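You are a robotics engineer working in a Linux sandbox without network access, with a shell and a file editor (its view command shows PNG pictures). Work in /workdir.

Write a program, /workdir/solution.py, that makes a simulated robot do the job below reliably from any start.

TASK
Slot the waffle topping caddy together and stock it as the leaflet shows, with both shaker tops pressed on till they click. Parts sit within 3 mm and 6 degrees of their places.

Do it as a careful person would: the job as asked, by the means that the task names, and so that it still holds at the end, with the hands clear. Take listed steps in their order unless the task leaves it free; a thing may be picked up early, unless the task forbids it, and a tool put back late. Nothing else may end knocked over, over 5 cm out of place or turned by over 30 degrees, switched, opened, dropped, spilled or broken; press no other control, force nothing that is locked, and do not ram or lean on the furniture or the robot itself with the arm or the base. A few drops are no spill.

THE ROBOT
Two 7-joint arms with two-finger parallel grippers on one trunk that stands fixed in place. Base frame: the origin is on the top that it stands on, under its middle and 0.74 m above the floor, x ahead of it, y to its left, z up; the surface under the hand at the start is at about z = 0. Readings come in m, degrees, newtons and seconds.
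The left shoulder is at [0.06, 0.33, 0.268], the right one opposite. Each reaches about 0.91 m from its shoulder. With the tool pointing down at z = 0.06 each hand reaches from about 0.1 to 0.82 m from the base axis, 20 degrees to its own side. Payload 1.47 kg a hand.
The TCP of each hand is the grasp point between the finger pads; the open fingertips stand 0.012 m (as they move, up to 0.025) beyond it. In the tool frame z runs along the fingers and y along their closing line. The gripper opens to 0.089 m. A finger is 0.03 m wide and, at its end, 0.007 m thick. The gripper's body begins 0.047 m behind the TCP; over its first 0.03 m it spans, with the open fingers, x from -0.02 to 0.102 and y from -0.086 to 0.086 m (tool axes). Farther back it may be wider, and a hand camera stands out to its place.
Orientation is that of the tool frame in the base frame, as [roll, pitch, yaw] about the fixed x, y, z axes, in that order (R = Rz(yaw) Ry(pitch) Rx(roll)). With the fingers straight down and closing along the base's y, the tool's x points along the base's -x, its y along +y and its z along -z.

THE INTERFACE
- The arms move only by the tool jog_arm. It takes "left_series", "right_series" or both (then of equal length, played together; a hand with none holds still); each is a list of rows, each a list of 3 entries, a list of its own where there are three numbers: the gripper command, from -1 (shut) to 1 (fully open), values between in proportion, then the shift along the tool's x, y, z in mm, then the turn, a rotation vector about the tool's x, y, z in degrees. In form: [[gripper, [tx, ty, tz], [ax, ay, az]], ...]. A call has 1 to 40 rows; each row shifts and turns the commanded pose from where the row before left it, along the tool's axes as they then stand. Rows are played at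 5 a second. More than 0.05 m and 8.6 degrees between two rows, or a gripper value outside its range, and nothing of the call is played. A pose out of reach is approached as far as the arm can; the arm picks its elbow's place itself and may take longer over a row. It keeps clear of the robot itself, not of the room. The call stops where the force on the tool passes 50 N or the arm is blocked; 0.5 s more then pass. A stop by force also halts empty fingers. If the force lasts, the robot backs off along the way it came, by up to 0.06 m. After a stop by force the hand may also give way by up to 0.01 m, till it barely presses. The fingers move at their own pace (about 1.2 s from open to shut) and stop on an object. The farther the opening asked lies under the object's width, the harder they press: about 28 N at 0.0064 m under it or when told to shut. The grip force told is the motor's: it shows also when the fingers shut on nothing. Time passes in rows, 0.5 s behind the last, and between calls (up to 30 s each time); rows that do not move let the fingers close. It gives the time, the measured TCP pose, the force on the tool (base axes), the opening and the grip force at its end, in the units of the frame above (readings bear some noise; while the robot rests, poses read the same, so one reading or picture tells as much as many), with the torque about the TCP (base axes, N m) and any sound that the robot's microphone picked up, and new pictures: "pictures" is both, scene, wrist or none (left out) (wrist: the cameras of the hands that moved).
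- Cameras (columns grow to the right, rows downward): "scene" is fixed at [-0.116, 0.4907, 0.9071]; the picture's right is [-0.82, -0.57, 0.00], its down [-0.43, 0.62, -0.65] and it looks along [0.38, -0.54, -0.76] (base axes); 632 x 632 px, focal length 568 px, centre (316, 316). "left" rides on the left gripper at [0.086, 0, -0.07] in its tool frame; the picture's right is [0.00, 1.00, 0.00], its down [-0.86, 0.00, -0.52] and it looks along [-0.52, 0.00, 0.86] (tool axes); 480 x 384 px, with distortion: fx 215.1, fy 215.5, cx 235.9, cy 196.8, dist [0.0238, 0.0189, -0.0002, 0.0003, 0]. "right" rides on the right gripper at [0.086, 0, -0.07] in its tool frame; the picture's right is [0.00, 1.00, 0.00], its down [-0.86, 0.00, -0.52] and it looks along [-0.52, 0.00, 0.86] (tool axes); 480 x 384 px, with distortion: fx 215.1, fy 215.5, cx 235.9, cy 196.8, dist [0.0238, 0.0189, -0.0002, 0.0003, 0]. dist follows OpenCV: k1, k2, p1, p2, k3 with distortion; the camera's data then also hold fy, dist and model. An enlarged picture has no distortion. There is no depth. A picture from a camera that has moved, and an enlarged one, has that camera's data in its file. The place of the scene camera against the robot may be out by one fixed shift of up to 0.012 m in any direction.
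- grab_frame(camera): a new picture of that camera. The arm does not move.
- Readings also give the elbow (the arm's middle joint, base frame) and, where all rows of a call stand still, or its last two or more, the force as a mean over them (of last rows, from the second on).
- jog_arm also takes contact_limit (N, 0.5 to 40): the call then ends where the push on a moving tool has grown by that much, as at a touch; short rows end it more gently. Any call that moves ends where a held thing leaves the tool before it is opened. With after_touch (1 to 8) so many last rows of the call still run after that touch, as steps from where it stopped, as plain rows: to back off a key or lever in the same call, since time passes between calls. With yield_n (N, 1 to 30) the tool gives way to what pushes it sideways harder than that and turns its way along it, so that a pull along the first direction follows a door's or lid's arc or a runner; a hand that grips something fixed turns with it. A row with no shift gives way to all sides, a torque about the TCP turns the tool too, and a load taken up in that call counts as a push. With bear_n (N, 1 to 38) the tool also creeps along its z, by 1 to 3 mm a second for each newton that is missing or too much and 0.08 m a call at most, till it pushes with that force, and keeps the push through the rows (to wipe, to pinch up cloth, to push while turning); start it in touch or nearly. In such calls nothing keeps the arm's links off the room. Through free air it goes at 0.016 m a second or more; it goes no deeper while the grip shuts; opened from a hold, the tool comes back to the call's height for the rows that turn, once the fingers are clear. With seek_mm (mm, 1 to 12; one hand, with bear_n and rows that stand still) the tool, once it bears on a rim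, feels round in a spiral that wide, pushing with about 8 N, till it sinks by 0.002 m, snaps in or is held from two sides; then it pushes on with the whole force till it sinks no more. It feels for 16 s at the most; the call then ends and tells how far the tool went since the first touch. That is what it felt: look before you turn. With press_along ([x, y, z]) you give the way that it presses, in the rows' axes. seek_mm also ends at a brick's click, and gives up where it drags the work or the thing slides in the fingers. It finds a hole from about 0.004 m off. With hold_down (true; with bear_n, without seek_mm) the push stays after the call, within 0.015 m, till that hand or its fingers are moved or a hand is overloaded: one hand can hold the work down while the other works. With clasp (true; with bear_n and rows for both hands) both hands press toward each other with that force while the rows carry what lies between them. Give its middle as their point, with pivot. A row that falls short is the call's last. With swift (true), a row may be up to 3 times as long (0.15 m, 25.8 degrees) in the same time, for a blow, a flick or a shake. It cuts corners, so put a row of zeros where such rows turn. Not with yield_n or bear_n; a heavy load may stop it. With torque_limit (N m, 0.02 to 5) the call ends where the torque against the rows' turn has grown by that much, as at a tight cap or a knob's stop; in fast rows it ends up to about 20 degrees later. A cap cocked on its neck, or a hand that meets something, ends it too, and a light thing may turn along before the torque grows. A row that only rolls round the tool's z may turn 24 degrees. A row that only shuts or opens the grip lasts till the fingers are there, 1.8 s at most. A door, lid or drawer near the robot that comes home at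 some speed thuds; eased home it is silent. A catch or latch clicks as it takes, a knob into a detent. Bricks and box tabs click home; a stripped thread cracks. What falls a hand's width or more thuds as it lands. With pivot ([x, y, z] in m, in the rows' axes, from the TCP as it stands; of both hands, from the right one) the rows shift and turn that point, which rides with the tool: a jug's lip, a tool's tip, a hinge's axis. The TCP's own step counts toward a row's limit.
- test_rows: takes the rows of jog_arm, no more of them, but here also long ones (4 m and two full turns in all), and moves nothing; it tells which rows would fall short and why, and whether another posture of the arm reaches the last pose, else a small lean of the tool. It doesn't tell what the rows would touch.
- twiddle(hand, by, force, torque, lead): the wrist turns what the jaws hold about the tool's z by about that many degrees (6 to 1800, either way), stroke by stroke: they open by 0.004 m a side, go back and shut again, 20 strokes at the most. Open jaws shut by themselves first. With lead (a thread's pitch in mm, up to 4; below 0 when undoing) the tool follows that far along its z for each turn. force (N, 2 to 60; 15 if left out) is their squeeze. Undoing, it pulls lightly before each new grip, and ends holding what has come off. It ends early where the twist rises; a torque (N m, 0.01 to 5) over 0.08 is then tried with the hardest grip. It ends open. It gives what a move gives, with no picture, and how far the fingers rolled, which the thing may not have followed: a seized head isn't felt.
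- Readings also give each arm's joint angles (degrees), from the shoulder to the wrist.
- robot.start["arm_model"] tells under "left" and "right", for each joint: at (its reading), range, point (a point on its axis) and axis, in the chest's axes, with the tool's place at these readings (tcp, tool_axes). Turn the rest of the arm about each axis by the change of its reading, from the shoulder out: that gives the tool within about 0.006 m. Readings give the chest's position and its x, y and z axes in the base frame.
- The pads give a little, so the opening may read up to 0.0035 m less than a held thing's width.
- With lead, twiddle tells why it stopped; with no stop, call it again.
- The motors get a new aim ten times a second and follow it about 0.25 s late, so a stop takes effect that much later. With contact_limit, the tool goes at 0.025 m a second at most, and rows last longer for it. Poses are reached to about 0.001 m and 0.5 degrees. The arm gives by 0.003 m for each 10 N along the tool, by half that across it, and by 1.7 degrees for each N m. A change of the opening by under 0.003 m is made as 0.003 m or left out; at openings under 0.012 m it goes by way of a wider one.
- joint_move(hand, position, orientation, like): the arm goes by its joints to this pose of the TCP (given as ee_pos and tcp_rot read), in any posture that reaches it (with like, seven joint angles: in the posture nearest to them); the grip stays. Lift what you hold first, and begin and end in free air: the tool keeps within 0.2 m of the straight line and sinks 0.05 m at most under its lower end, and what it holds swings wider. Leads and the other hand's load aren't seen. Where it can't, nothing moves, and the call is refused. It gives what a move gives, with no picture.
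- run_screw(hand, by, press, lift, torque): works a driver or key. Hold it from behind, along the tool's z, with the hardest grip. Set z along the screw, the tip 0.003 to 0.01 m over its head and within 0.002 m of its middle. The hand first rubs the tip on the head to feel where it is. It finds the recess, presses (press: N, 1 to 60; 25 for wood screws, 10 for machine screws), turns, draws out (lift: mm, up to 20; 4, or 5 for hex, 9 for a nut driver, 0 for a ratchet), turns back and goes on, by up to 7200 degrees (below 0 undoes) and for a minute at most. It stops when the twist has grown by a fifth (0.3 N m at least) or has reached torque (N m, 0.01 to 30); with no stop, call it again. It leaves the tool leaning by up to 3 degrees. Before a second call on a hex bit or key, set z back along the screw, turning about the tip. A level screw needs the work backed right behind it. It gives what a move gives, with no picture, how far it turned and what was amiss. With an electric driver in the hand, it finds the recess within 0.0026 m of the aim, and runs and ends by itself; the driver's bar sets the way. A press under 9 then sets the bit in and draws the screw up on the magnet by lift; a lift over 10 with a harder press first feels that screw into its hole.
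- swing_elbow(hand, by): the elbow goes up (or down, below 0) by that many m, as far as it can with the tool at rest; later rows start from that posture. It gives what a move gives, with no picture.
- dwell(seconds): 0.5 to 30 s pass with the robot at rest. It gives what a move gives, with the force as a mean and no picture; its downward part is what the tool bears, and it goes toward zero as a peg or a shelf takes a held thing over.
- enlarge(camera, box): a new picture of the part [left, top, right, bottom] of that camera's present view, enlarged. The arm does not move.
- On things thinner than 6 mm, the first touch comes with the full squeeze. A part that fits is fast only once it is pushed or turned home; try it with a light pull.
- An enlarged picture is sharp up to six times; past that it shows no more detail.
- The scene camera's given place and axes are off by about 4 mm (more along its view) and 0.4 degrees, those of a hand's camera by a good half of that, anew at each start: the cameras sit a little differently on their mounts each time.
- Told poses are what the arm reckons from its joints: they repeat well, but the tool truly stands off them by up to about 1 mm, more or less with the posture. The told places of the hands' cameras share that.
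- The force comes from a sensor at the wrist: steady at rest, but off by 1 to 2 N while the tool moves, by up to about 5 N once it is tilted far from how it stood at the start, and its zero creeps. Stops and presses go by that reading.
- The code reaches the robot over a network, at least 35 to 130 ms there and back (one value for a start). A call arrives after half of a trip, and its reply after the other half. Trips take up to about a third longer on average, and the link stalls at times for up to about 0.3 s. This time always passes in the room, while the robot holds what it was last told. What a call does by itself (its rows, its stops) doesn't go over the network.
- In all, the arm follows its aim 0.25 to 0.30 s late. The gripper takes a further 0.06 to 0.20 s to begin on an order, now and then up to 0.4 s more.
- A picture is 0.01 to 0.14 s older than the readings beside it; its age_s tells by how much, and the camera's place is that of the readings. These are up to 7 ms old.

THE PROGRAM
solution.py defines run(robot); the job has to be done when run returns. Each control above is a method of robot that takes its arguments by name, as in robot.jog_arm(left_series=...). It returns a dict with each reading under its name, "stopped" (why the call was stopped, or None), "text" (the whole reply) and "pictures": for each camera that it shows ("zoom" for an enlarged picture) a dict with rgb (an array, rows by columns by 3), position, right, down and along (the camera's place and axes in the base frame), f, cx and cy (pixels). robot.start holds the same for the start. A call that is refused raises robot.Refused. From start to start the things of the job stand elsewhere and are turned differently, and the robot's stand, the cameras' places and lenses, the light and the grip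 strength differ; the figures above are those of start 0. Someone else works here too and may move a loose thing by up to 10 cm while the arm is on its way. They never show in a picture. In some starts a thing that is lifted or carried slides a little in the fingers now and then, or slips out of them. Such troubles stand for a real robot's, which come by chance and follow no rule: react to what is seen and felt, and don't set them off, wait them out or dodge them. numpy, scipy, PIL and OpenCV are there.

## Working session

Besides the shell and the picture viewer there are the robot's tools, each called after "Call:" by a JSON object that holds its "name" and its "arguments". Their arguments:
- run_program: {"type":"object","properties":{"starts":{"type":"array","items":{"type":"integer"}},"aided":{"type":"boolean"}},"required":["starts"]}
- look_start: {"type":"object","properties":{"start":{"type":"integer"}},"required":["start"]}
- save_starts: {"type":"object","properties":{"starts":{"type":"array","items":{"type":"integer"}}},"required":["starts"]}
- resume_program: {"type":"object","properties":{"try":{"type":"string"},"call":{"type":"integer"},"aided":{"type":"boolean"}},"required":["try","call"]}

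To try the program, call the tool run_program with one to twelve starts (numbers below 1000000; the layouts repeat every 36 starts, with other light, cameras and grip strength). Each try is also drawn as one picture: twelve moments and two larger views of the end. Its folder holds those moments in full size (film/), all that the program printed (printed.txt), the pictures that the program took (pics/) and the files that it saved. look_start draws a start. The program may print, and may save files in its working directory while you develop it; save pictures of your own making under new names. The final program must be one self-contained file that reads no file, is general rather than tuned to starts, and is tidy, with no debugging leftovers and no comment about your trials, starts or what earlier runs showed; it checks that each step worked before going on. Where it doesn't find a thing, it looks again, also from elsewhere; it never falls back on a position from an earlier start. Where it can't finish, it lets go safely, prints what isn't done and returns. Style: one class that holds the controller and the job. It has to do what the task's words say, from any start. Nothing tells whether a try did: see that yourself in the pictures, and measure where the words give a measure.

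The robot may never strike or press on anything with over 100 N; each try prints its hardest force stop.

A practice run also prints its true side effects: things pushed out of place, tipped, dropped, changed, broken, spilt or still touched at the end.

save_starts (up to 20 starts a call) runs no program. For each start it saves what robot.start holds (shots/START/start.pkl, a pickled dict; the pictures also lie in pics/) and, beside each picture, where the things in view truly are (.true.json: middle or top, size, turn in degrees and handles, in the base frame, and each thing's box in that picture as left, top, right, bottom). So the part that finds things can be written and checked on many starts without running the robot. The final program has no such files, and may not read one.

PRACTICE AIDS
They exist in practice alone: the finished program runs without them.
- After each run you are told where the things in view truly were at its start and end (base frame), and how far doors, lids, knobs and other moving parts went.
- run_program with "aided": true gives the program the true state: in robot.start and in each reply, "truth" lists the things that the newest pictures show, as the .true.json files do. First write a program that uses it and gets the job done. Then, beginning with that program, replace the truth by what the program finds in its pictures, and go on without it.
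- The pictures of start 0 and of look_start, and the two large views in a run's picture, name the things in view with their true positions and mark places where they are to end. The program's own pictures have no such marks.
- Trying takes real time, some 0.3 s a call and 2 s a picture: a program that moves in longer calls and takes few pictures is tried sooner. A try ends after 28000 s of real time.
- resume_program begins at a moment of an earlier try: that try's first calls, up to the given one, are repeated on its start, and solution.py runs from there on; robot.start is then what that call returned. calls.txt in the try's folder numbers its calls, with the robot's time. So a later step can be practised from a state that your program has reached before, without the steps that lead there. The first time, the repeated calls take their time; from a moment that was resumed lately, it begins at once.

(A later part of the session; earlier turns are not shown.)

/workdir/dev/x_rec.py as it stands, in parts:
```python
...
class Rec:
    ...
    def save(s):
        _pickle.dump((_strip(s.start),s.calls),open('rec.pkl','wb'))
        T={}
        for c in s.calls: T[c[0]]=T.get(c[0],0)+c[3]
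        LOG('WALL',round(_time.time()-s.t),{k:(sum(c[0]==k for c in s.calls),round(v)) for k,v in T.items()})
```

Call:
{"name": "run_program", "arguments": {"starts": [219,220,221,222,223,224,225,226,227,228,229,230]}}

```text
start 219: the program ran to its end; ended at 1158 s after 774 calls; force stops 0; side effects: none; picture: runs/066_start219/film.png
truly, at the start (base frame, m): cross divider middle [0.215, 0.431, 0.028], turned -108.0 degrees; cross divider middle [0.267, 0.414, 0.028], turned -108.0 degrees; handle board middle [0.32, 0.397, 0.072], turned -108.0 degrees; toppings sign middle [0.148, 0.12, 0.022], turned -90.0 degrees; sugar shaker middle [0.421, 0.076, 0.043], turned 172.0 degrees; cinnamon shaker middle [0.201, -0.152, 0.043], turned 118.0 degrees; strawberry sauce bottle middle [0.392, -0.106, 0.065], turned -84.0 degrees; caramel sauce bottle middle [0.434, -0.353, 0.065], turned -47.0 degrees; sprinkles jar middle [0.428, -0.193, 0.044], turned 29.0 degrees; blueberry jar middle [0.411, 0.182, 0.044], turned 155.0 degrees; shaker top middle [0.322, -0.244, 0.009], turned -91.0 degrees; leaflet middle [0.599, -0.188, 0.133], turned -92.0 degrees; caddy base middle [0.273, 0.101, 0.024], turned -92.0 degrees; scrap tray middle [0.398, 0.663, 0.015], turned -92.0 degrees; divider rest middle [0.267, 0.414, 0.011], turned -108.0 degrees; thumb nut middle [0.239, 0.712, 0.008], turned -92.0 degrees
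truly, at the end (base frame, m): cross divider middle [0.275, 0.133, 0.031], turned 178.0 degrees; cross divider middle [0.273, 0.068, 0.031], turned 178.0 degrees; handle board middle [0.274, 0.101, 0.075], turned 88.0 degrees; toppings sign middle [0.273, 0.1, 0.15], turned -92.0 degrees; sugar shaker middle [0.244, 0.166, 0.051], turned -35.0 degrees; cinnamon shaker middle [0.241, 0.036, 0.051], turned 12.0 degrees; strawberry sauce bottle middle [0.306, 0.164, 0.073], turned -25.0 degrees; caramel sauce bottle middle [0.303, 0.036, 0.073], turned -92.0 degrees; sprinkles jar middle [0.241, 0.101, 0.052], turned 57.0 degrees; blueberry jar middle [0.305, 0.1, 0.052], turned -176.0 degrees; shaker top middle [0.241, 0.036, 0.092], turned 125.0 degrees; shaker top middle [0.244, 0.166, 0.092], turned 164.0 degrees
Trying again, as the sugar shaker slipped out of the right hand.
Trying again, as the sugar shaker couldn't be brought to its place in one go.
Trying again, as the first shaker top doesn't go in.

start 220: the program ran to its end; ended at 988 s after 631 calls; force stops 0; side effects: none; picture: runs/066_start220/film.png
truly, at the start (base frame, m): cross divider middle [0.34, 0.315, 0.028], turned -74.0 degrees; cross divider middle [0.393, 0.33, 0.028], turned -74.0 degrees; handle board middle [0.446, 0.346, 0.072], turned -74.0 degrees; toppings sign middle [0.192, 0.214, 0.022], turned -112.0 degrees; sugar shaker middle [0.379, -0.165, 0.043], turned 22.0 degrees; cinnamon shaker middle [0.182, -0.182, 0.043], turned 112.0 degrees; strawberry sauce bottle middle [0.377, -0.248, 0.065], turned 157.0 degrees; caramel sauce bottle middle [0.368, -0.35, 0.065], turned 50.0 degrees; sprinkles jar middle [0.28, -0.268, 0.044], turned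 -106.0 degrees; blueberry jar middle [0.496, 0.072, 0.044], turned -18.0 degrees; shaker top middle [0.261, -0.168, 0.009], turned 105.0 degrees; caddy base middle [0.301, 0.024, 0.024], turned -91.0 degrees; divider rest middle [0.393, 0.33, 0.011], turned -74.0 degrees; leaflet middle [0.628, -0.264, 0.133], turned -91.0 degrees; scrap tray middle [0.425, 0.586, 0.015], turned -91.0 degrees
truly, at the end (base frame, m): cross divider middle [0.303, 0.057, 0.031], turned -1.0 degrees; cross divider middle [0.301, -0.009, 0.031], turned -2.0 degrees; handle board middle [0.302, 0.023, 0.075], turned -92.0 degrees; toppings sign middle [0.302, 0.024, 0.15], turned -92.0 degrees; sugar shaker middle [0.273, 0.091, 0.051], turned 142.0 degrees; cinnamon shaker middle [0.27, -0.041, 0.051], turned 4.0 degrees; strawberry sauce bottle middle [0.335, 0.088, 0.073], turned 95.0 degrees; caramel sauce bottle middle [0.331, -0.042, 0.073], turned 78.0 degrees; sprinkles jar middle [0.27, 0.025, 0.052], turned 58.0 degrees; blueberry jar middle [0.334, 0.022, 0.052], turned -4.0 degrees; shaker top middle [0.27, -0.041, 0.092], turned 162.0 degrees
Trying again, as the first shaker top has moved.

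start 221: the program ran to its end; ended at 913 s after 618 calls; force stops 0; side effects: none; picture: runs/066_start221/film.png
truly, at the start (base frame, m): cross divider middle [0.434, 0.118, 0.028], turned -46.0 degrees; cross divider middle [0.473, 0.156, 0.028], turned -46.0 degrees; handle board middle [0.512, 0.195, 0.072], turned -46.0 degrees; toppings sign middle [0.112, -0.071, 0.022], turned -46.0 degrees; sugar shaker middle [0.093, -0.193, 0.043], turned -101.0 degrees; cinnamon shaker middle [0.19, -0.487, 0.043], turned -89.0 degrees; strawberry sauce bottle middle [0.498, -0.467, 0.065], turned 25.0 degrees; caramel sauce bottle middle [0.448, -0.065, 0.065], turned 5.0 degrees; sprinkles jar middle [0.269, -0.404, 0.044], turned 77.0 degrees; blueberry jar middle [0.498, -0.227, 0.044], turned -84.0 degrees; shaker top middle [0.41, -0.248, 0.009], turned -46.0 degrees; shaker top middle [0.322, -0.3, 0.009], turned 91.0 degrees; leaflet middle [0.668, -0.351, 0.133], turned -85.0 degrees; divider rest middle [0.473, 0.156, 0.011], turned -46.0 degrees; caddy base middle [0.31, -0.103, 0.024], turned -85.0 degrees
truly, at the end (base frame, m): cross divider middle [0.307, -0.071, 0.031], turned -175.0 degrees; cross divider middle [0.314, -0.136, 0.031], turned 5.0 degrees; handle board middle [0.31, -0.104, 0.075], turned -85.0 degrees; toppings sign middle [0.311, -0.103, 0.15], turned 95.0 degrees; sugar shaker middle [0.274, -0.042, 0.051], turned -154.0 degrees; cinnamon shaker middle [0.287, -0.171, 0.051], turned 145.0 degrees; strawberry sauce bottle middle [0.335, -0.035, 0.073], turned 89.0 degrees; caramel sauce bottle middle [0.348, -0.164, 0.073], turned -6.0 degrees; sprinkles jar middle [0.279, -0.106, 0.052], turned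 -124.0 degrees; blueberry jar middle [0.342, -0.1, 0.052], turned 148.0 degrees; shaker top middle [0.274, -0.042, 0.092], turned 109.0 degrees; shaker top middle [0.287, -0.171, 0.092], turned -84.0 degrees
Trying again, as the sugar shaker has moved.

start 222: the program ran to its end; ended at 1101 s after 764 calls; force stops 0; side effects: none; picture: runs/066_start222/film.png
truly, at the start (base frame, m): cross divider middle [0.167, -0.053, 0.028], turned -98.0 degrees; cross divider middle [0.222, -0.06, 0.028], turned -98.0 degrees; handle board middle [0.276, -0.068, 0.072], turned -98.0 degrees; toppings sign middle [0.576, -0.231, 0.022], turned 96.0 degrees; sugar shaker middle [0.532, -0.738, 0.043], turned -173.0 degrees; cinnamon shaker middle [0.386, -0.506, 0.043], turned 7.0 degrees; strawberry sauce bottle middle [0.464, -0.283, 0.065], turned 64.0 degrees; caramel sauce bottle middle [0.4, -0.711, 0.065], turned -5.0 degrees; sprinkles jar middle [0.485, -0.566, 0.044], turned 161.0 degrees; blueberry jar middle [0.082, -0.512, 0.044], turned 101.0 degrees; shaker top middle [0.145, -0.254, 0.009], turned 33.0 degrees; shaker top middle [0.192, -0.325, 0.009], turned -2.0 degrees; caddy base middle [0.318, -0.342, 0.024], turned -85.0 degrees; divider rest middle [0.222, -0.06, 0.011], turned -98.0 degrees; leaflet middle [0.675, -0.592, 0.133], turned -85.0 degrees; scrap tray middle [0.377, 0.23, 0.015], turned -85.0 degrees
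truly, at the end (base frame, m): cross divider middle [0.316, -0.311, 0.031], turned -175.0 degrees; cross divider middle [0.322, -0.376, 0.031], turned -175.0 degrees; handle board middle [0.318, -0.344, 0.075], turned 95.0 degrees; toppings sign middle [0.318, -0.343, 0.15], turned -85.0 degrees; sugar shaker middle [0.283, -0.282, 0.051], turned 176.0 degrees; cinnamon shaker middle [0.295, -0.411, 0.051], turned -123.0 degrees; strawberry sauce bottle middle [0.345, -0.275, 0.073], turned 69.0 degrees; caramel sauce bottle middle [0.355, -0.405, 0.073], turned 62.0 degrees; sprinkles jar middle [0.287, -0.346, 0.052], turned 31.0 degrees; blueberry jar middle [0.351, -0.34, 0.052], turned 109.0 degrees; shaker top middle [0.283, -0.282, 0.092], turned -54.0 degrees; shaker top middle [0.295, -0.411, 0.092], turned 168.0 degrees
Trying again, as the first shaker top has slid in the left hand.
Trying again, as the blueberry jar sits askew in the right hand.
Trying again, as the blueberry jar has moved.
Trying again, as the right hand missed the cinnamon shaker.

start 223: the program ran to its end; ended at 923 s after 595 calls; force stops 0; side effects: none; picture: runs/066_start223/film.png
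truly, at the start (base frame, m): cross divider middle [0.166, 0.064, 0.028], turned -73.0 degrees; cross divider middle [0.219, 0.08, 0.028], turned -73.0 degrees; handle board middle [0.271, 0.096, 0.072], turned -73.0 degrees; toppings sign middle [0.155, -0.224, 0.022], turned 6.0 degrees; sugar shaker middle [0.457, -0.22, 0.043], turned 51.0 degrees; cinnamon shaker middle [0.42, -0.304, 0.043], turned -89.0 degrees; strawberry sauce bottle middle [0.409, -0.104, 0.065], turned -180.0 degrees; caramel sauce bottle middle [0.341, -0.425, 0.065], turned -81.0 degrees; sprinkles jar middle [0.334, -0.593, 0.044], turned 31.0 degrees; blueberry jar middle [0.224, -0.356, 0.044], turned 10.0 degrees; shaker top middle [0.076, -0.456, 0.009], turned 98.0 degrees; shaker top middle [0.145, -0.425, 0.009], turned 97.0 degrees; caddy base middle [0.291, -0.145, 0.024], turned -88.0 degrees; leaflet middle [0.62, -0.354, 0.133], turned -84.0 degrees; divider rest middle [0.219, 0.08, 0.011], turned -73.0 degrees
truly, at the end (base frame, m): cross divider middle [0.29, -0.113, 0.031], turned -177.0 degrees; cross divider middle [0.293, -0.178, 0.031], turned 3.0 degrees; handle board middle [0.291, -0.146, 0.075], turned -87.0 degrees; toppings sign middle [0.292, -0.146, 0.15], turned 92.0 degrees; sugar shaker middle [0.258, -0.081, 0.051], turned 173.0 degrees; cinnamon shaker middle [0.264, -0.211, 0.051], turned 146.0 degrees; strawberry sauce bottle middle [0.321, -0.079, 0.073], turned -175.0 degrees; caramel sauce bottle middle [0.326, -0.209, 0.073], turned -79.0 degrees; sprinkles jar middle [0.259, -0.147, 0.052], turned -102.0 degrees; blueberry jar middle [0.323, -0.144, 0.052], turned -3.0 degrees; shaker top middle [0.258, -0.081, 0.092], turned -16.0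 degrees; shaker top middle [0.264, -0.211, 0.092], turned -14.0 degrees

start 224: the program ran to its end; ended at 1012 s after 657 calls; force stops 0; side effects: none; picture: runs/066_start224/film.png
truly, at the start (base frame, m): cross divider middle [0.226, 0.277, 0.028], turned -95.0 degrees; cross divider middle [0.281, 0.273, 0.028], turned -95.0 degrees; handle board middle [0.336, 0.268, 0.072], turned -95.0 degrees; toppings sign middle [0.606, 0.089, 0.022], turned -123.0 degrees; sugar shaker middle [0.126, -0.135, 0.043], turned 160.0 degrees; cinnamon shaker middle [0.163, -0.005, 0.043], turned 166.0 degrees; strawberry sauce bottle middle [0.361, -0.266, 0.065], turned 98.0 degrees; caramel sauce bottle middle [0.111, -0.217, 0.065], turned -74.0 degrees; sprinkles jar middle [0.485, -0.201, 0.044], turned -109.0 degrees; blueberry jar middle [0.29, -0.198, 0.044], turned -129.0 degrees; shaker top middle [0.431, 0.135, 0.009], turned -80.0 degrees; shaker top middle [0.456, 0.013, 0.009], turned 90.0 degrees; divider rest middle [0.281, 0.273, 0.011], turned -95.0 degrees; leaflet middle [0.646, -0.212, 0.133], turned -85.0 degrees; caddy base middle [0.305, -0.018, 0.024], turned -84.0 degrees
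truly, at the end (base frame, m): cross divider middle [0.302, 0.014, 0.031], turned -174.0 degrees; cross divider middle [0.309, -0.051, 0.031], turned -174.0 degrees; handle board middle [0.305, -0.019, 0.075], turned -84.0 degrees; toppings sign middle [0.305, -0.018, 0.15], turned 96.0 degrees; sugar shaker middle [0.267, 0.043, 0.051], turned 76.0 degrees; cinnamon shaker middle [0.283, -0.087, 0.051], turned 24.0 degrees; strawberry sauce bottle middle [0.33, 0.05, 0.073], turned 89.0 degrees; caramel sauce bottle middle [0.344, -0.08, 0.073], turned -128.0 degrees; sprinkles jar middle [0.274, -0.021, 0.052], turned -58.0 degrees; blueberry jar middle [0.336, -0.015, 0.052], turned -33.0 degrees; shaker top middle [0.283, -0.087, 0.092], turned 166.0 degrees; shaker top middle [0.267, 0.043, 0.092], turned -9.0 degrees
Trying again, as the sugar shaker isn't in its place.

start 225: the program ran to its end; ended at 915 s after 612 calls; force stops 0; side effects: none; picture: runs/066_start225/film.png
truly, at the start (base frame, m): cross divider middle [0.288, 0.217, 0.028], turned -58.0 degrees; cross divider middle [0.335, 0.246, 0.028], turned -58.0 degrees; handle board middle [0.382, 0.275, 0.072], turned -58.0 degrees; toppings sign middle [0.17, 0.204, 0.022], turned -132.0 degrees; sugar shaker middle [0.353, -0.226, 0.043], turned -26.0 degrees; cinnamon shaker middle [0.369, 0.086, 0.043], turned -175.0 degrees; strawberry sauce bottle middle [0.349, -0.457, 0.065], turned 73.0 degrees; caramel sauce bottle middle [0.444, -0.211, 0.065], turned 39.0 degrees; sprinkles jar middle [0.474, 0.01, 0.044], turned -29.0 degrees; blueberry jar middle [0.26, -0.154, 0.044], turned 106.0 degrees; shaker top middle [0.391, -0.042, 0.009], turned -17.0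 degrees; shaker top middle [0.087, -0.213, 0.009], turned 30.0 degrees; leaflet middle [0.61, -0.255, 0.133], turned -85.0 degrees; divider rest middle [0.335, 0.246, 0.011], turned -58.0 degrees; caddy base middle [0.26, 0.015, 0.024], turned -86.0 degrees
truly, at the end (base frame, m): cross divider middle [0.258, 0.047, 0.031], turned 4.0 degrees; cross divider middle [0.263, -0.018, 0.031], turned 4.0 degrees; handle board middle [0.261, 0.014, 0.075], turned -86.0 degrees; toppings sign middle [0.261, 0.015, 0.15], turned -86.0 degrees; sugar shaker middle [0.225, 0.078, 0.051], turned 143.0 degrees; cinnamon shaker middle [0.235, -0.053, 0.051], turned -6.0 degrees; strawberry sauce bottle middle [0.286, 0.083, 0.073], turned 107.0 degrees; caramel sauce bottle middle [0.297, -0.048, 0.073], turned -16.0 degrees; sprinkles jar middle [0.229, 0.013, 0.052], turned 80.0 degrees; blueberry jar middle [0.291, 0.017, 0.052], turned -160.0 degrees; shaker top middle [0.225, 0.078, 0.092], turned 93.0 degrees; shaker top middle [0.235, -0.053, 0.092], turned -160.0 degrees
Trying again, as the sprinkles jar has moved.

start 226: the program ran to its end; ended at 909 s after 649 calls; force stops 0; side effects: none; picture: runs/066_start226/film.png
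truly, at the start (base frame, m): cross divider middle [0.293, 0.21, 0.028], turned -72.0 degrees; cross divider middle [0.345, 0.227, 0.028], turned -72.0 degrees; handle board middle [0.397, 0.244, 0.072], turned -72.0 degrees; toppings sign middle [0.138, 0.002, 0.022], turned -51.0 degrees; sugar shaker middle [0.19, -0.432, 0.043], turned -180.0 degrees; cinnamon shaker middle [0.491, -0.263, 0.043], turned -78.0 degrees; strawberry sauce bottle middle [0.398, -0.295, 0.065], turned -47.0 degrees; caramel sauce bottle middle [0.453, -0.189, 0.065], turned -152.0 degrees; sprinkles jar middle [0.286, -0.245, 0.044], turned 85.0 degrees; blueberry jar middle [0.432, 0.036, 0.044], turned 132.0 degrees; shaker top middle [0.46, -0.093, 0.009], turned 126.0 degrees; shaker top middle [0.206, -0.323, 0.009], turned 154.0 degrees; divider rest middle [0.345, 0.227, 0.011], turned -72.0 degrees; leaflet middle [0.64, -0.259, 0.133], turned -84.0 degrees; caddy base middle [0.281, -0.012, 0.024], turned -84.0 degrees
truly, at the end (base frame, m): cross divider middle [0.279, 0.019, 0.031], turned 5.0 degrees; cross divider middle [0.286, -0.046, 0.031], turned 5.0 degrees; handle board middle [0.282, -0.014, 0.075], turned -84.0 degrees; toppings sign middle [0.282, -0.014, 0.15], turned -84.0 degrees; sugar shaker middle [0.245, 0.049, 0.051], turned 51.0 degrees; cinnamon shaker middle [0.258, -0.082, 0.051], turned 153.0 degrees; strawberry sauce bottle middle [0.306, 0.055, 0.073], turned -57.0 degrees; caramel sauce bottle middle [0.32, -0.074, 0.073], turned -87.0 degrees; sprinkles jar middle [0.251, -0.015, 0.052], turned -119.0 degrees; blueberry jar middle [0.314, -0.011, 0.052], turned 128.0 degrees; shaker top middle [0.245, 0.049, 0.092], turned -124.0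 degrees; shaker top middle [0.258, -0.082, 0.092], turned -20.0 degrees
Trying again, as the blueberry jar has moved.

start 227: the program ran to its end; ended at 1039 s after 697 calls; force stops 0; side effects: none; picture: runs/066_start227/film.png
truly, at the start (base frame, m): cross divider middle [0.205, 0.307, 0.028], turned -109.0 degrees; cross divider middle [0.256, 0.289, 0.028], turned -109.0 degrees; handle board middle [0.308, 0.271, 0.072], turned -109.0 degrees; toppings sign middle [0.078, 0.152, 0.022], turned 140.0 degrees; sugar shaker middle [0.327, -0.101, 0.043], turned -104.0 degrees; cinnamon shaker middle [0.127, -0.057, 0.043], turned -48.0 degrees; strawberry sauce bottle middle [0.451, -0.277, 0.065], turned 125.0 degrees; caramel sauce bottle middle [0.463, 0.044, 0.065], turned -17.0 degrees; sprinkles jar middle [0.324, -0.245, 0.044], turned -179.0 degrees; blueberry jar middle [0.289, -0.326, 0.044], turned -131.0 degrees; shaker top middle [-0.01, -0.154, 0.009], turned 121.0 degrees; shaker top middle [0.388, -0.026, 0.009], turned 11.0 degrees; leaflet middle [0.602, -0.23, 0.133], turned -89.0 degrees; caddy base middle [0.266, 0.047, 0.024], turned -89.0 degrees; divider rest middle [0.256, 0.289, 0.011], turned -109.0 degrees
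truly, at the end (base frame, m): cross divider middle [0.267, 0.079, 0.031], turned -179.0 degrees; cross divider middle [0.268, 0.014, 0.031], turned -180.0 degrees; handle board middle [0.267, 0.046, 0.075], turned 90.0 degrees; toppings sign middle [0.268, 0.046, 0.15], turned -90.0 degrees; sugar shaker middle [0.236, 0.11, 0.051], turned 150.0 degrees; cinnamon shaker middle [0.237, -0.019, 0.051], turned 163.0 degrees; strawberry sauce bottle middle [0.298, 0.111, 0.073], turned 21.0 degrees; caramel sauce bottle middle [0.298, -0.019, 0.073], turned 74.0 degrees; sprinkles jar middle [0.235, 0.046, 0.052], turned 61.0 degrees; blueberry jar middle [0.299, 0.048, 0.052], turned -25.0 degrees; shaker top middle [0.237, -0.019, 0.092], turned 91.0 degrees; shaker top middle [0.236, 0.11, 0.092], turned -121.0 degrees
Trying again, as the strawberry bottle has slid in the right hand.

start 228: the program ran to its end; ended at 882 s after 599 calls; force stops 0; side effects: none; picture: runs/066_start228/film.png
truly, at the start (base frame, m): cross divider middle [0.211, 0.395, 0.028], turned -117.0 degrees; cross divider middle [0.26, 0.37, 0.028], turned -117.0 degrees; handle board middle [0.309, 0.344, 0.072], turned -117.0 degrees; toppings sign middle [0.415, 0.264, 0.022], turned -103.0 degrees; sugar shaker middle [0.318, -0.356, 0.043], turned -32.0 degrees; strawberry sauce bottle middle [0.394, -0.258, 0.065], turned 86.0 degrees; caramel sauce bottle middle [0.269, -0.187, 0.065], turned -180.0 degrees; blueberry jar middle [0.427, 0.062, 0.044], turned 130.0 degrees; shaker top middle [0.371, -0.115, 0.009], turned -128.0 degrees; leaflet middle [0.601, -0.188, 0.133], turned -96.0 degrees; scrap tray middle [0.402, 0.629, 0.015], turned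 -90.0 degrees; divider rest middle [0.26, 0.37, 0.011], turned -117.0 degrees; caddy base middle [0.294, 0.063, 0.024], turned -90.0 degrees
truly, at the end (base frame, m): cross divider middle [0.293, 0.096, 0.031], turned 0.0 degrees; cross divider middle [0.293, 0.031, 0.031], turned 0.0 degrees; handle board middle [0.293, 0.063, 0.075], turned 90.0 degrees; toppings sign middle [0.294, 0.064, 0.15], turned 90.0 degrees; sugar shaker middle [0.263, 0.127, 0.051], turned 147.0 degrees; strawberry sauce bottle middle [0.325, 0.129, 0.073], turned 57.0 degrees; caramel sauce bottle middle [0.324, -0.002, 0.073], turned 60.0 degrees; sprinkles jar middle [0.261, 0.064, 0.052], turned -135.0 degrees; blueberry jar middle [0.325, 0.063, 0.052], turned 130.0 degrees; shaker top middle [0.263, -0.002, 0.092], turned 142.0 degrees; shaker top middle [0.263, 0.127, 0.092], turned -33.0 degrees

start 229: the program ran to its end; ended at 888 s after 600 calls; force stops 0; side effects: none; picture: runs/066_start229/film.png
truly, at the start (base frame, m): cross divider middle [0.251, 0.159, 0.028], turned -82.0 degrees; handle board middle [0.36, 0.174, 0.072], turned -82.0 degrees; toppings sign middle [0.111, -0.029, 0.022], turned -86.0 degrees; sugar shaker middle [0.232, -0.443, 0.043], turned 107.0 degrees; cinnamon shaker middle [0.335, -0.321, 0.043], turned 68.0 degrees; strawberry sauce bottle middle [0.414, -0.332, 0.065], turned -83.0 degrees; caramel sauce bottle middle [0.421, -0.079, 0.065], turned 174.0 degrees; sprinkles jar middle [0.069, -0.488, 0.044], turned 104.0 degrees; blueberry jar middle [0.422, -0.462, 0.044], turned 136.0 degrees; shaker top middle [0.087, -0.141, 0.009], turned 179.0 degrees; shaker top middle [0.435, -0.19, 0.009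], turned -27.0 degrees; caddy base middle [0.268, -0.141, 0.024], turned -93.0 degrees; leaflet middle [0.587, -0.438, 0.133], turned -93.0 degrees; divider rest middle [0.305, 0.167, 0.011], turned -82.0 degrees
truly, at the end (base frame, m): cross divider middle [0.27, -0.109, 0.031], turned -3.0 degrees; cross divider middle [0.267, -0.175, 0.031], turned -3.0 degrees; handle board middle [0.269, -0.142, 0.075], turned -93.0 degrees; toppings sign middle [0.269, -0.143, 0.15], turned -93.0 degrees; sugar shaker middle [0.24, -0.076, 0.051], turned -46.0 degrees; cinnamon shaker middle [0.234, -0.207, 0.051], turned -69.0 degrees; strawberry sauce bottle middle [0.303, -0.078, 0.073], turned -86.0 degrees; caramel sauce bottle middle [0.297, -0.208, 0.073], turned 156.0 degrees; sprinkles jar middle [0.237, -0.14, 0.052], turned 11.0 degrees; blueberry jar middle [0.3, -0.143, 0.052], turned -168.0 degrees; shaker top middle [0.24, -0.076, 0.092], turned 41.0 degrees; shaker top middle [0.234, -0.207, 0.092], turned -120.0 degrees

start 230: the program ran to its end; ended at 942 s after 669 calls; force stops 0; side effects: none; picture: runs/066_start230/film.png
truly, at the start (base frame, m): cross divider middle [0.318, 0.31, 0.028], turned -105.0 degrees; cross divider middle [0.371, 0.296, 0.028], turned -105.0 degrees; handle board middle [0.424, 0.281, 0.072], turned -105.0 degrees; toppings sign middle [0.129, 0.033, 0.022], turned 9.0 degrees; sugar shaker middle [0.321, -0.217, 0.043], turned 16.0 degrees; cinnamon shaker middle [0.392, -0.032, 0.043], turned 62.0 degrees; strawberry sauce bottle middle [0.275, -0.138, 0.065], turned -83.0 degrees; caramel sauce bottle middle [0.403, -0.155, 0.065], turned -48.0 degrees; sprinkles jar middle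 [0.415, -0.365, 0.044], turned -42.0 degrees; blueberry jar middle [0.2, -0.316, 0.044], turned 112.0 degrees; shaker top middle [0.08, -0.168, 0.009], turned 73.0 degrees; shaker top middle [0.212, -0.214, 0.009], turned 124.0 degrees; leaflet middle [0.582, -0.282, 0.133], turned -92.0 degrees; divider rest middle [0.371, 0.296, 0.011], turned -105.0 degrees; caddy base middle [0.26, 0.01, 0.024], turned -92.0 degrees
truly, at the end (base frame, m): cross divider middle [0.262, 0.042, 0.031], turned 178.0 degrees; cross divider middle [0.26, -0.023, 0.031], turned 178.0 degrees; handle board middle [0.261, 0.009, 0.075], turned 88.0 degrees; toppings sign middle [0.261, 0.009, 0.15], turned 89.0 degrees; sugar shaker middle [0.232, 0.075, 0.051], turned 177.0 degrees; cinnamon shaker middle [0.228, -0.054, 0.051], turned -135.0 degrees; strawberry sauce bottle middle [0.295, 0.072, 0.073], turned 5.0 degrees; caramel sauce bottle middle [0.29, -0.057, 0.073], turned 55.0 degrees; sprinkles jar middle [0.23, 0.012, 0.052], turned -164.0 degrees; blueberry jar middle [0.293, 0.008, 0.052], turned 50.0 degrees; shaker top middle [0.232, 0.075, 0.092], turned -64.0 degrees; shaker top middle [0.228, -0.054, 0.092], turned 63.0 degrees
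```

```bash
cd /workdir; cat dev/ev.py; python dev/ev.py <<'EOF'
219 274 101 -92 275 133 273 68 273 100 244 166 241 36 306 164 303 36 241 101 305 100
220 302 23 -91.5 303 57 301 -9 302 24 273 91 270 -41 335 88 331 -42 270 25 334 22
221 310 -104 -85 307 -71 314 -136 311 -103 274 -42 287 -171 335 -35 348 -164 279 -106 342 -100
222 318 -344 -85 316 -311 322 -376 318 -343 283 -282 295 -411 345 -275 355 -405 287 -346 351 -340
223 291 -146 -87.4 290 -113 293 -178 292 -146 258 -81 264 -211 321 -79 326 -209 259 -147 323 -144
224 305 -19 -84 302 14 309 -51 305 -18 267 43 283 -87 330 50 344 -80 274 -21 336 -15
225 261 14 -86 258 47 263 -18 261 15 225 78 235 -53 286 83 297 -48 229 13 291 17
226 282 -14 -84.3 279 19 286 -46 282 -14 245 49 258 -82 306 55 320 -74 251 -15 314 -11
227 267 46 -89.6 267 79 268 14 268 46 236 110 237 -19 298 111 298 -19 235 46 299 48
228 293 63 -90 293 96 293 31 294 64 263 127 263 -2 325 129 324 -2 261 64 325 63
229 269 -142 -93 270 -109 267 -175 269 -143 240 -76 234 -207 303 -78 297 -208 237 -140 300 -143
230 261 9 -92 262 42 260 -23 261 9 232 75 228 -54 295 72 290 -57 230 12 293 8
EOF
diff -q solution.py tmp/solution_066.py
```

```text
"""ev.py < lines 'start bx by yaw  d1x d1y d2x d2y signx signy sugar cinn straw caram sprink blue' (mm)"""
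import sys,numpy as np
W=[(-32.5,0),(32.5,0),(0,0),(-65,-31.3),(65,-31.3),(-65,31.3),(65,31.3),(0,-31.3),(0,31.3)]
for l in sys.stdin:
    v=list(map(float,l.split()))
    if not v: continue
    P=np.array(v[4:]).reshape(-1,2); c=(np.array(v[1:3])+P[0]+P[1])/3; a=np.radians(v[3]); R=np.array([[np.cos(a),np.sin(a)],[-np.sin(a),np.cos(a)]])
    E=(P-c)@R.T-W; n=np.linalg.norm(E,axis=1)
    print(int(v[0]),'max %.1f'%n.max(),' '.join(f'{k}({e[0]:.1f},{e[1]:.1f})' for k,e in zip('d1 d2 sign sug cin str car spr blu'.split(),E)))
219 max 1.9 d1(0.2,-0.1) d2(0.2,0.1) sign(0.7,-1.0) sug(0.8,-1.0) cin(0.8,0.6) str(0.6,-1.5) car(-1.4,-0.1) spr(0.8,-1.7) blu(-0.4,-0.3)
220 max 1.6 d1(-0.8,0.1) d2(0.2,-0.1) sign(-0.3,-0.0) sug(-1.6,0.5) cin(0.5,1.0) str(-0.2,0.0) car(-0.1,-0.6) spr(-0.5,-0.7) blu(0.8,0.7)
221 max 2.2 d1(-0.3,-0.5) d2(0.0,0.8) sign(-0.6,0.7) sug(0.4,0.5) cin(0.0,2.2) str(-1.3,-0.7) car(-1.6,1.0) spr(-0.4,-0.1) blu(-0.9,0.6)
222 max 1.9 d1(-0.3,0.2) d2(0.0,0.5) sign(-0.7,-0.6) sug(0.5,1.1) cin(0.0,1.9) str(-1.1,0.9) car(-0.7,-0.5) spr(-0.4,-0.4) blu(-0.8,1.2)
223 max 1.5 d1(-0.2,0.1) d2(-0.1,0.2) sign(0.4,0.7) sug(-1.1,0.9) cin(-1.0,1.0) str(-0.3,1.4) car(-0.2,0.5) spr(-0.1,-1.1) blu(-0.2,0.4)
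224 max 2.0 d1(-0.3,0.1) d2(0.0,0.3) sign(-0.7,-0.3) sug(-0.3,-0.4) cin(0.6,1.9) str(-0.7,0.4) car(0.0,0.7) spr(-1.0,-0.1) blu(-0.4,-0.4)
225 max 2.1 d1(-0.3,-0.4) d2(-0.1,0.1) sign(-0.6,0.4) sug(-1.0,0.2) cin(0.4,1.0) str(-1.7,-1.2) car(-0.3,0.6) spr(-0.9,-0.4) blu(-0.5,-0.9)
226 max 1.8 d1(-0.3,-0.1) d2(0.0,0.4) sign(0.3,-0.4) sug(-1.1,0.4) cin(0.6,0.3) str(-1.0,-0.9) car(-1.2,0.2) spr(-1.8,-0.0) blu(0.5,0.5)
227 max 1.5 d1(-0.2,-0.1) d2(-0.2,0.4) sign(0.3,0.7) sug(1.1,0.4) cin(0.1,0.5) str(0.5,-0.2) car(0.5,-1.1) spr(0.1,-1.0) blu(-1.4,0.4)
228 max 1.9 d1(-0.2,0.0) d2(-0.2,-0.0) sign(-0.7,1.0) sug(1.3,1.3) cin(0.3,1.3) str(-0.7,0.7) car(0.3,-0.3) spr(-0.7,-0.7) blu(0.3,0.7)
229 max 1.7 d1(-0.5,-0.4) d2(0.5,0.1) sign(1.0,0.4) sug(0.6,-0.8) cin(1.7,0.1) str(-0.7,-0.4) car(-0.6,0.4) spr(-0.3,-0.4) blu(-0.6,0.0)
230 max 1.6 d1(-0.2,-0.1) d2(-0.2,0.1) sign(0.3,0.0) sug(0.4,0.0) cin(-0.6,0.5) str(1.2,0.5) car(0.3,-0.0) spr(-1.6,0.2) blu(0.2,0.7)
```

View /workdir/runs/066_start222/film.png

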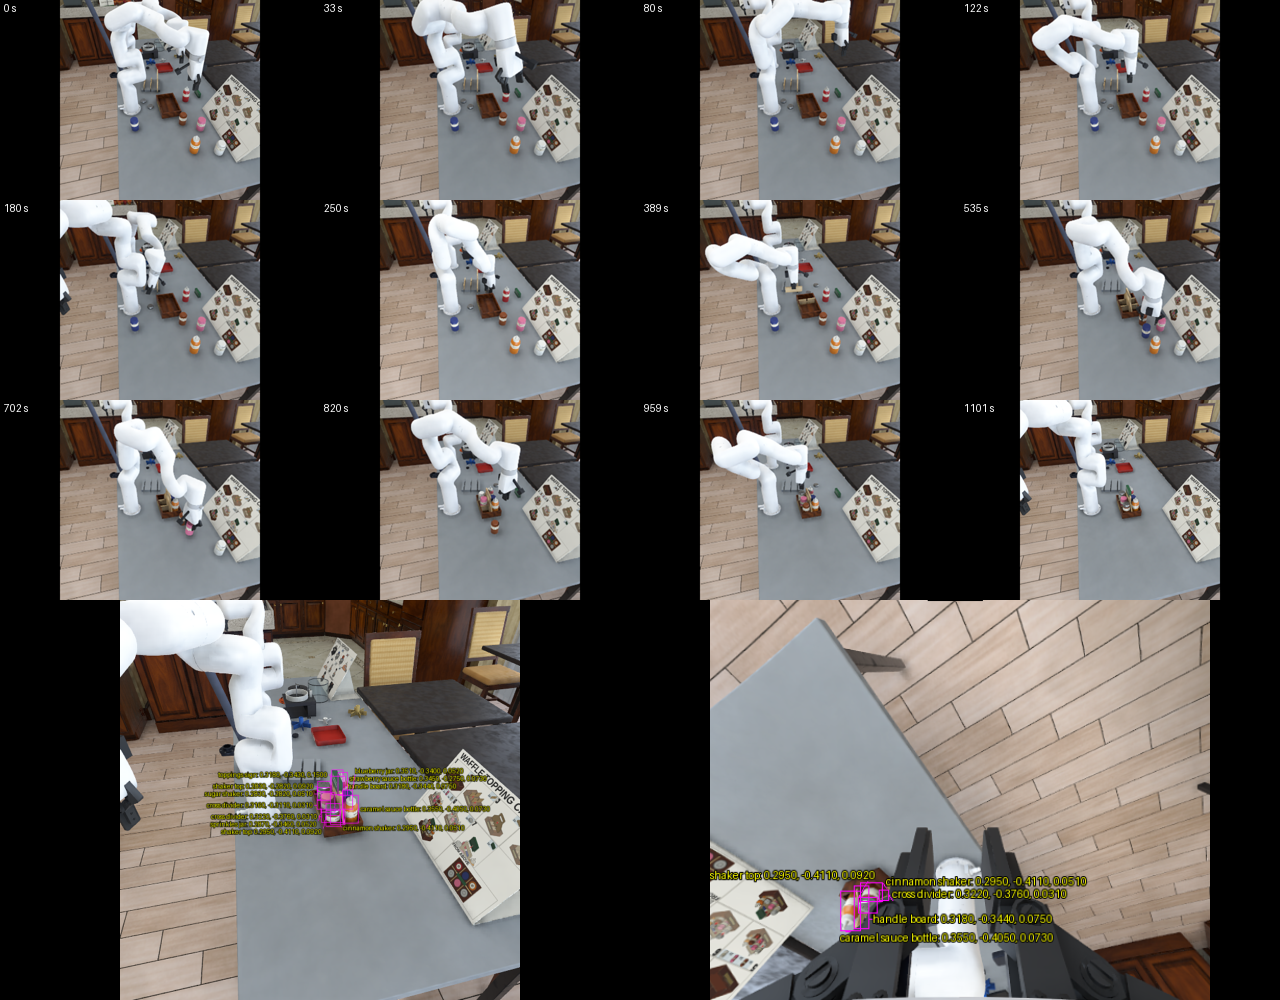

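View /workdir/runs/066_start219/film.png

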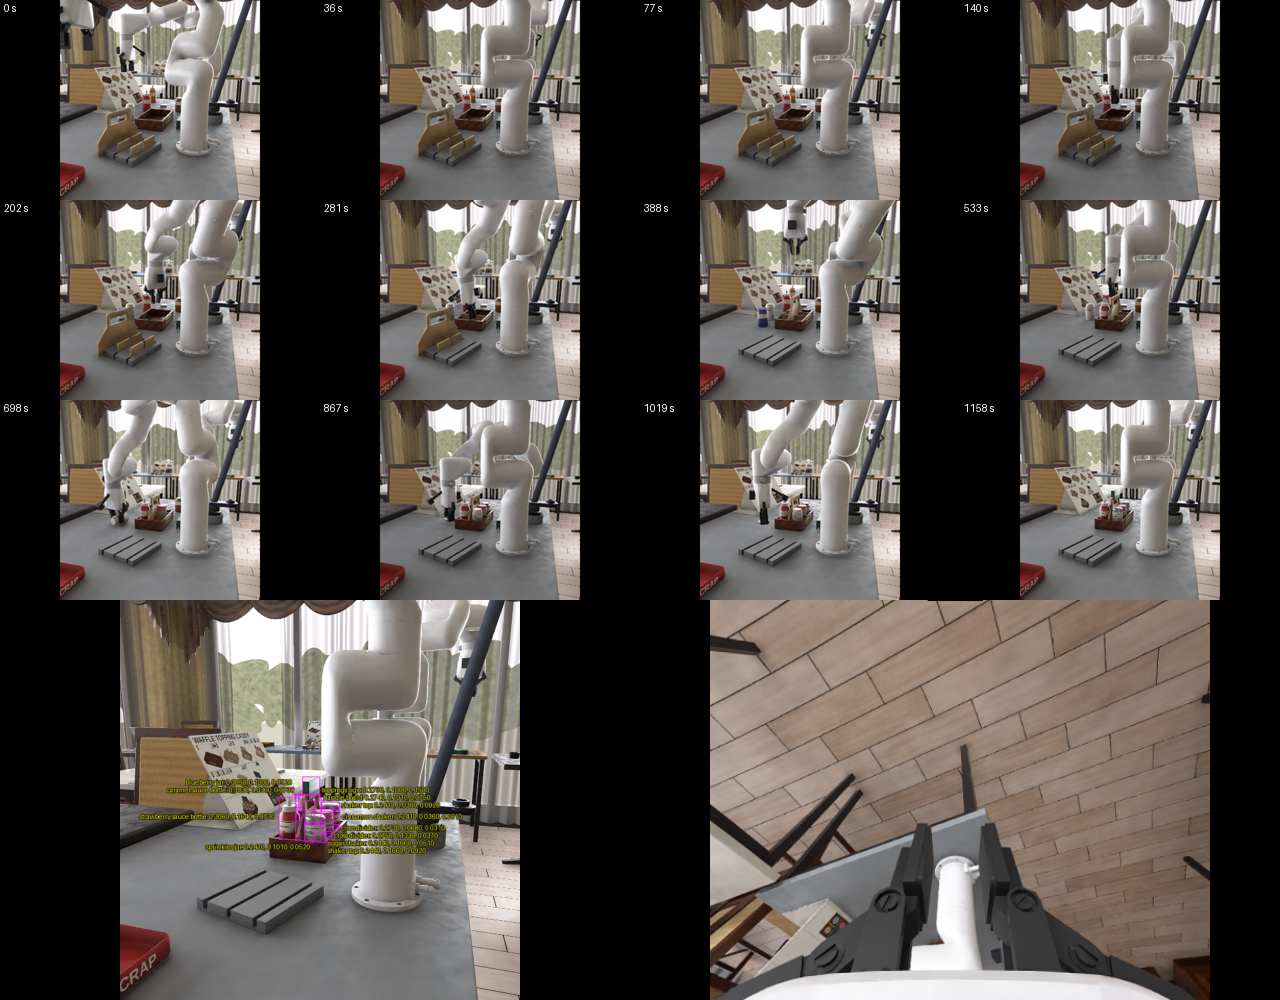

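```bash
cd /workdir; python - <<'EOF'
import glob
from PIL import Image, ImageDraw
S=Image.new('RGB',(480*3,384*2))
for r,s in enumerate((220,228)):
    F=sorted(glob.glob(f'runs/066_start{s}/pics/*.png'),key=lambda f:int(f.split('/')[-1].split('_')[0]))
    for c,f in enumerate((F[-4],F[-2],F[-1])):
        im=Image.open(f).convert('RGB').resize((480,384)); ImageDraw.Draw(im).text((5,5),f'{s} '+f.split('/')[-1],fill=(255,255,0)); S.paste(im,(480*c,384*r))
S.save('tmp/end_220_228.png')
EOF
grep -n "#" solution.py | grep -v "^\S*\s*# ---" | grep -i "start\|trial\|run \|debug\|earlier"; grep -c "^class " solution.py; grep -n "print(" solution.py
```

```text
1
1831:                print(f"Trying again, as {trouble}.")
1852:            print(f"Stopped, as {trouble}. Not done: {', '.join(remaining)}.")
```

View /workdir/tmp/end_220_228.png

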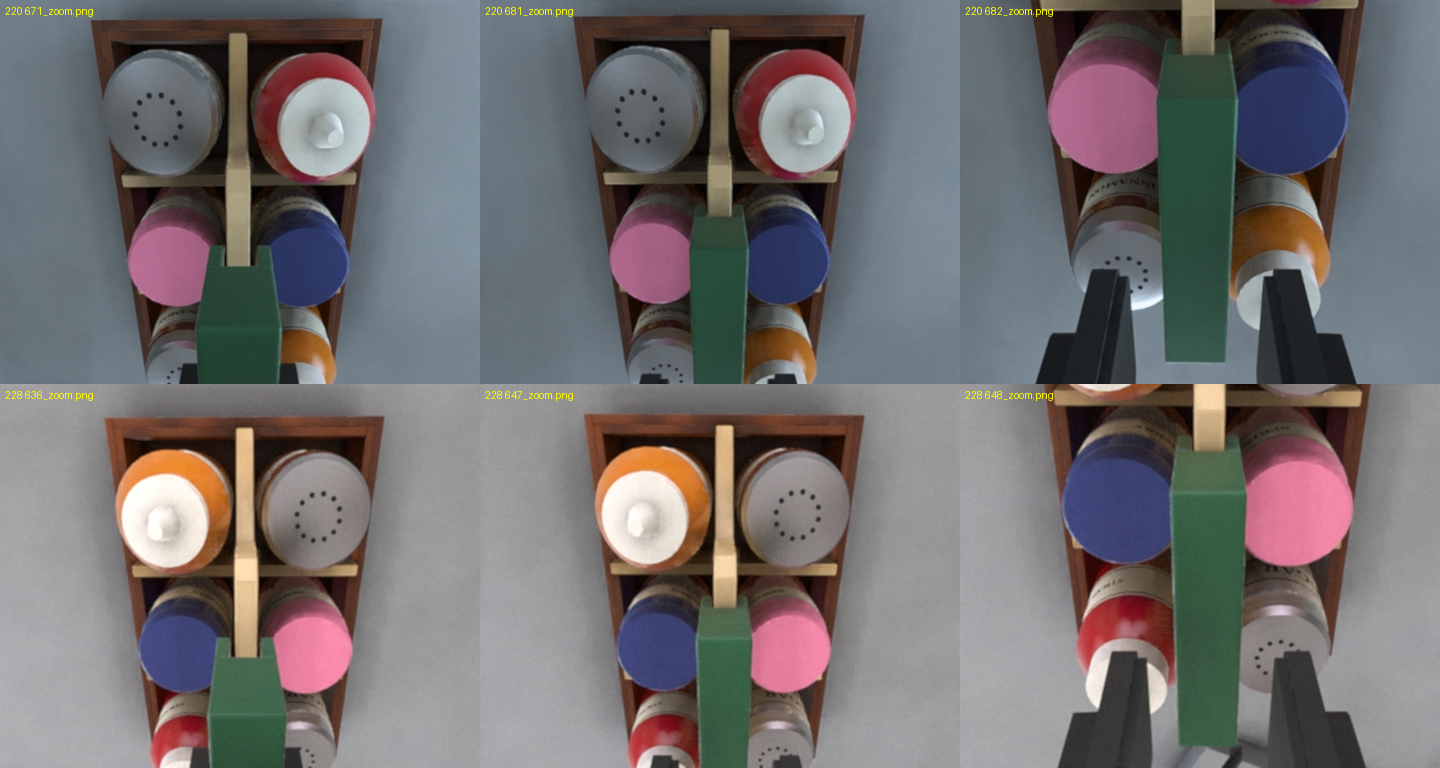

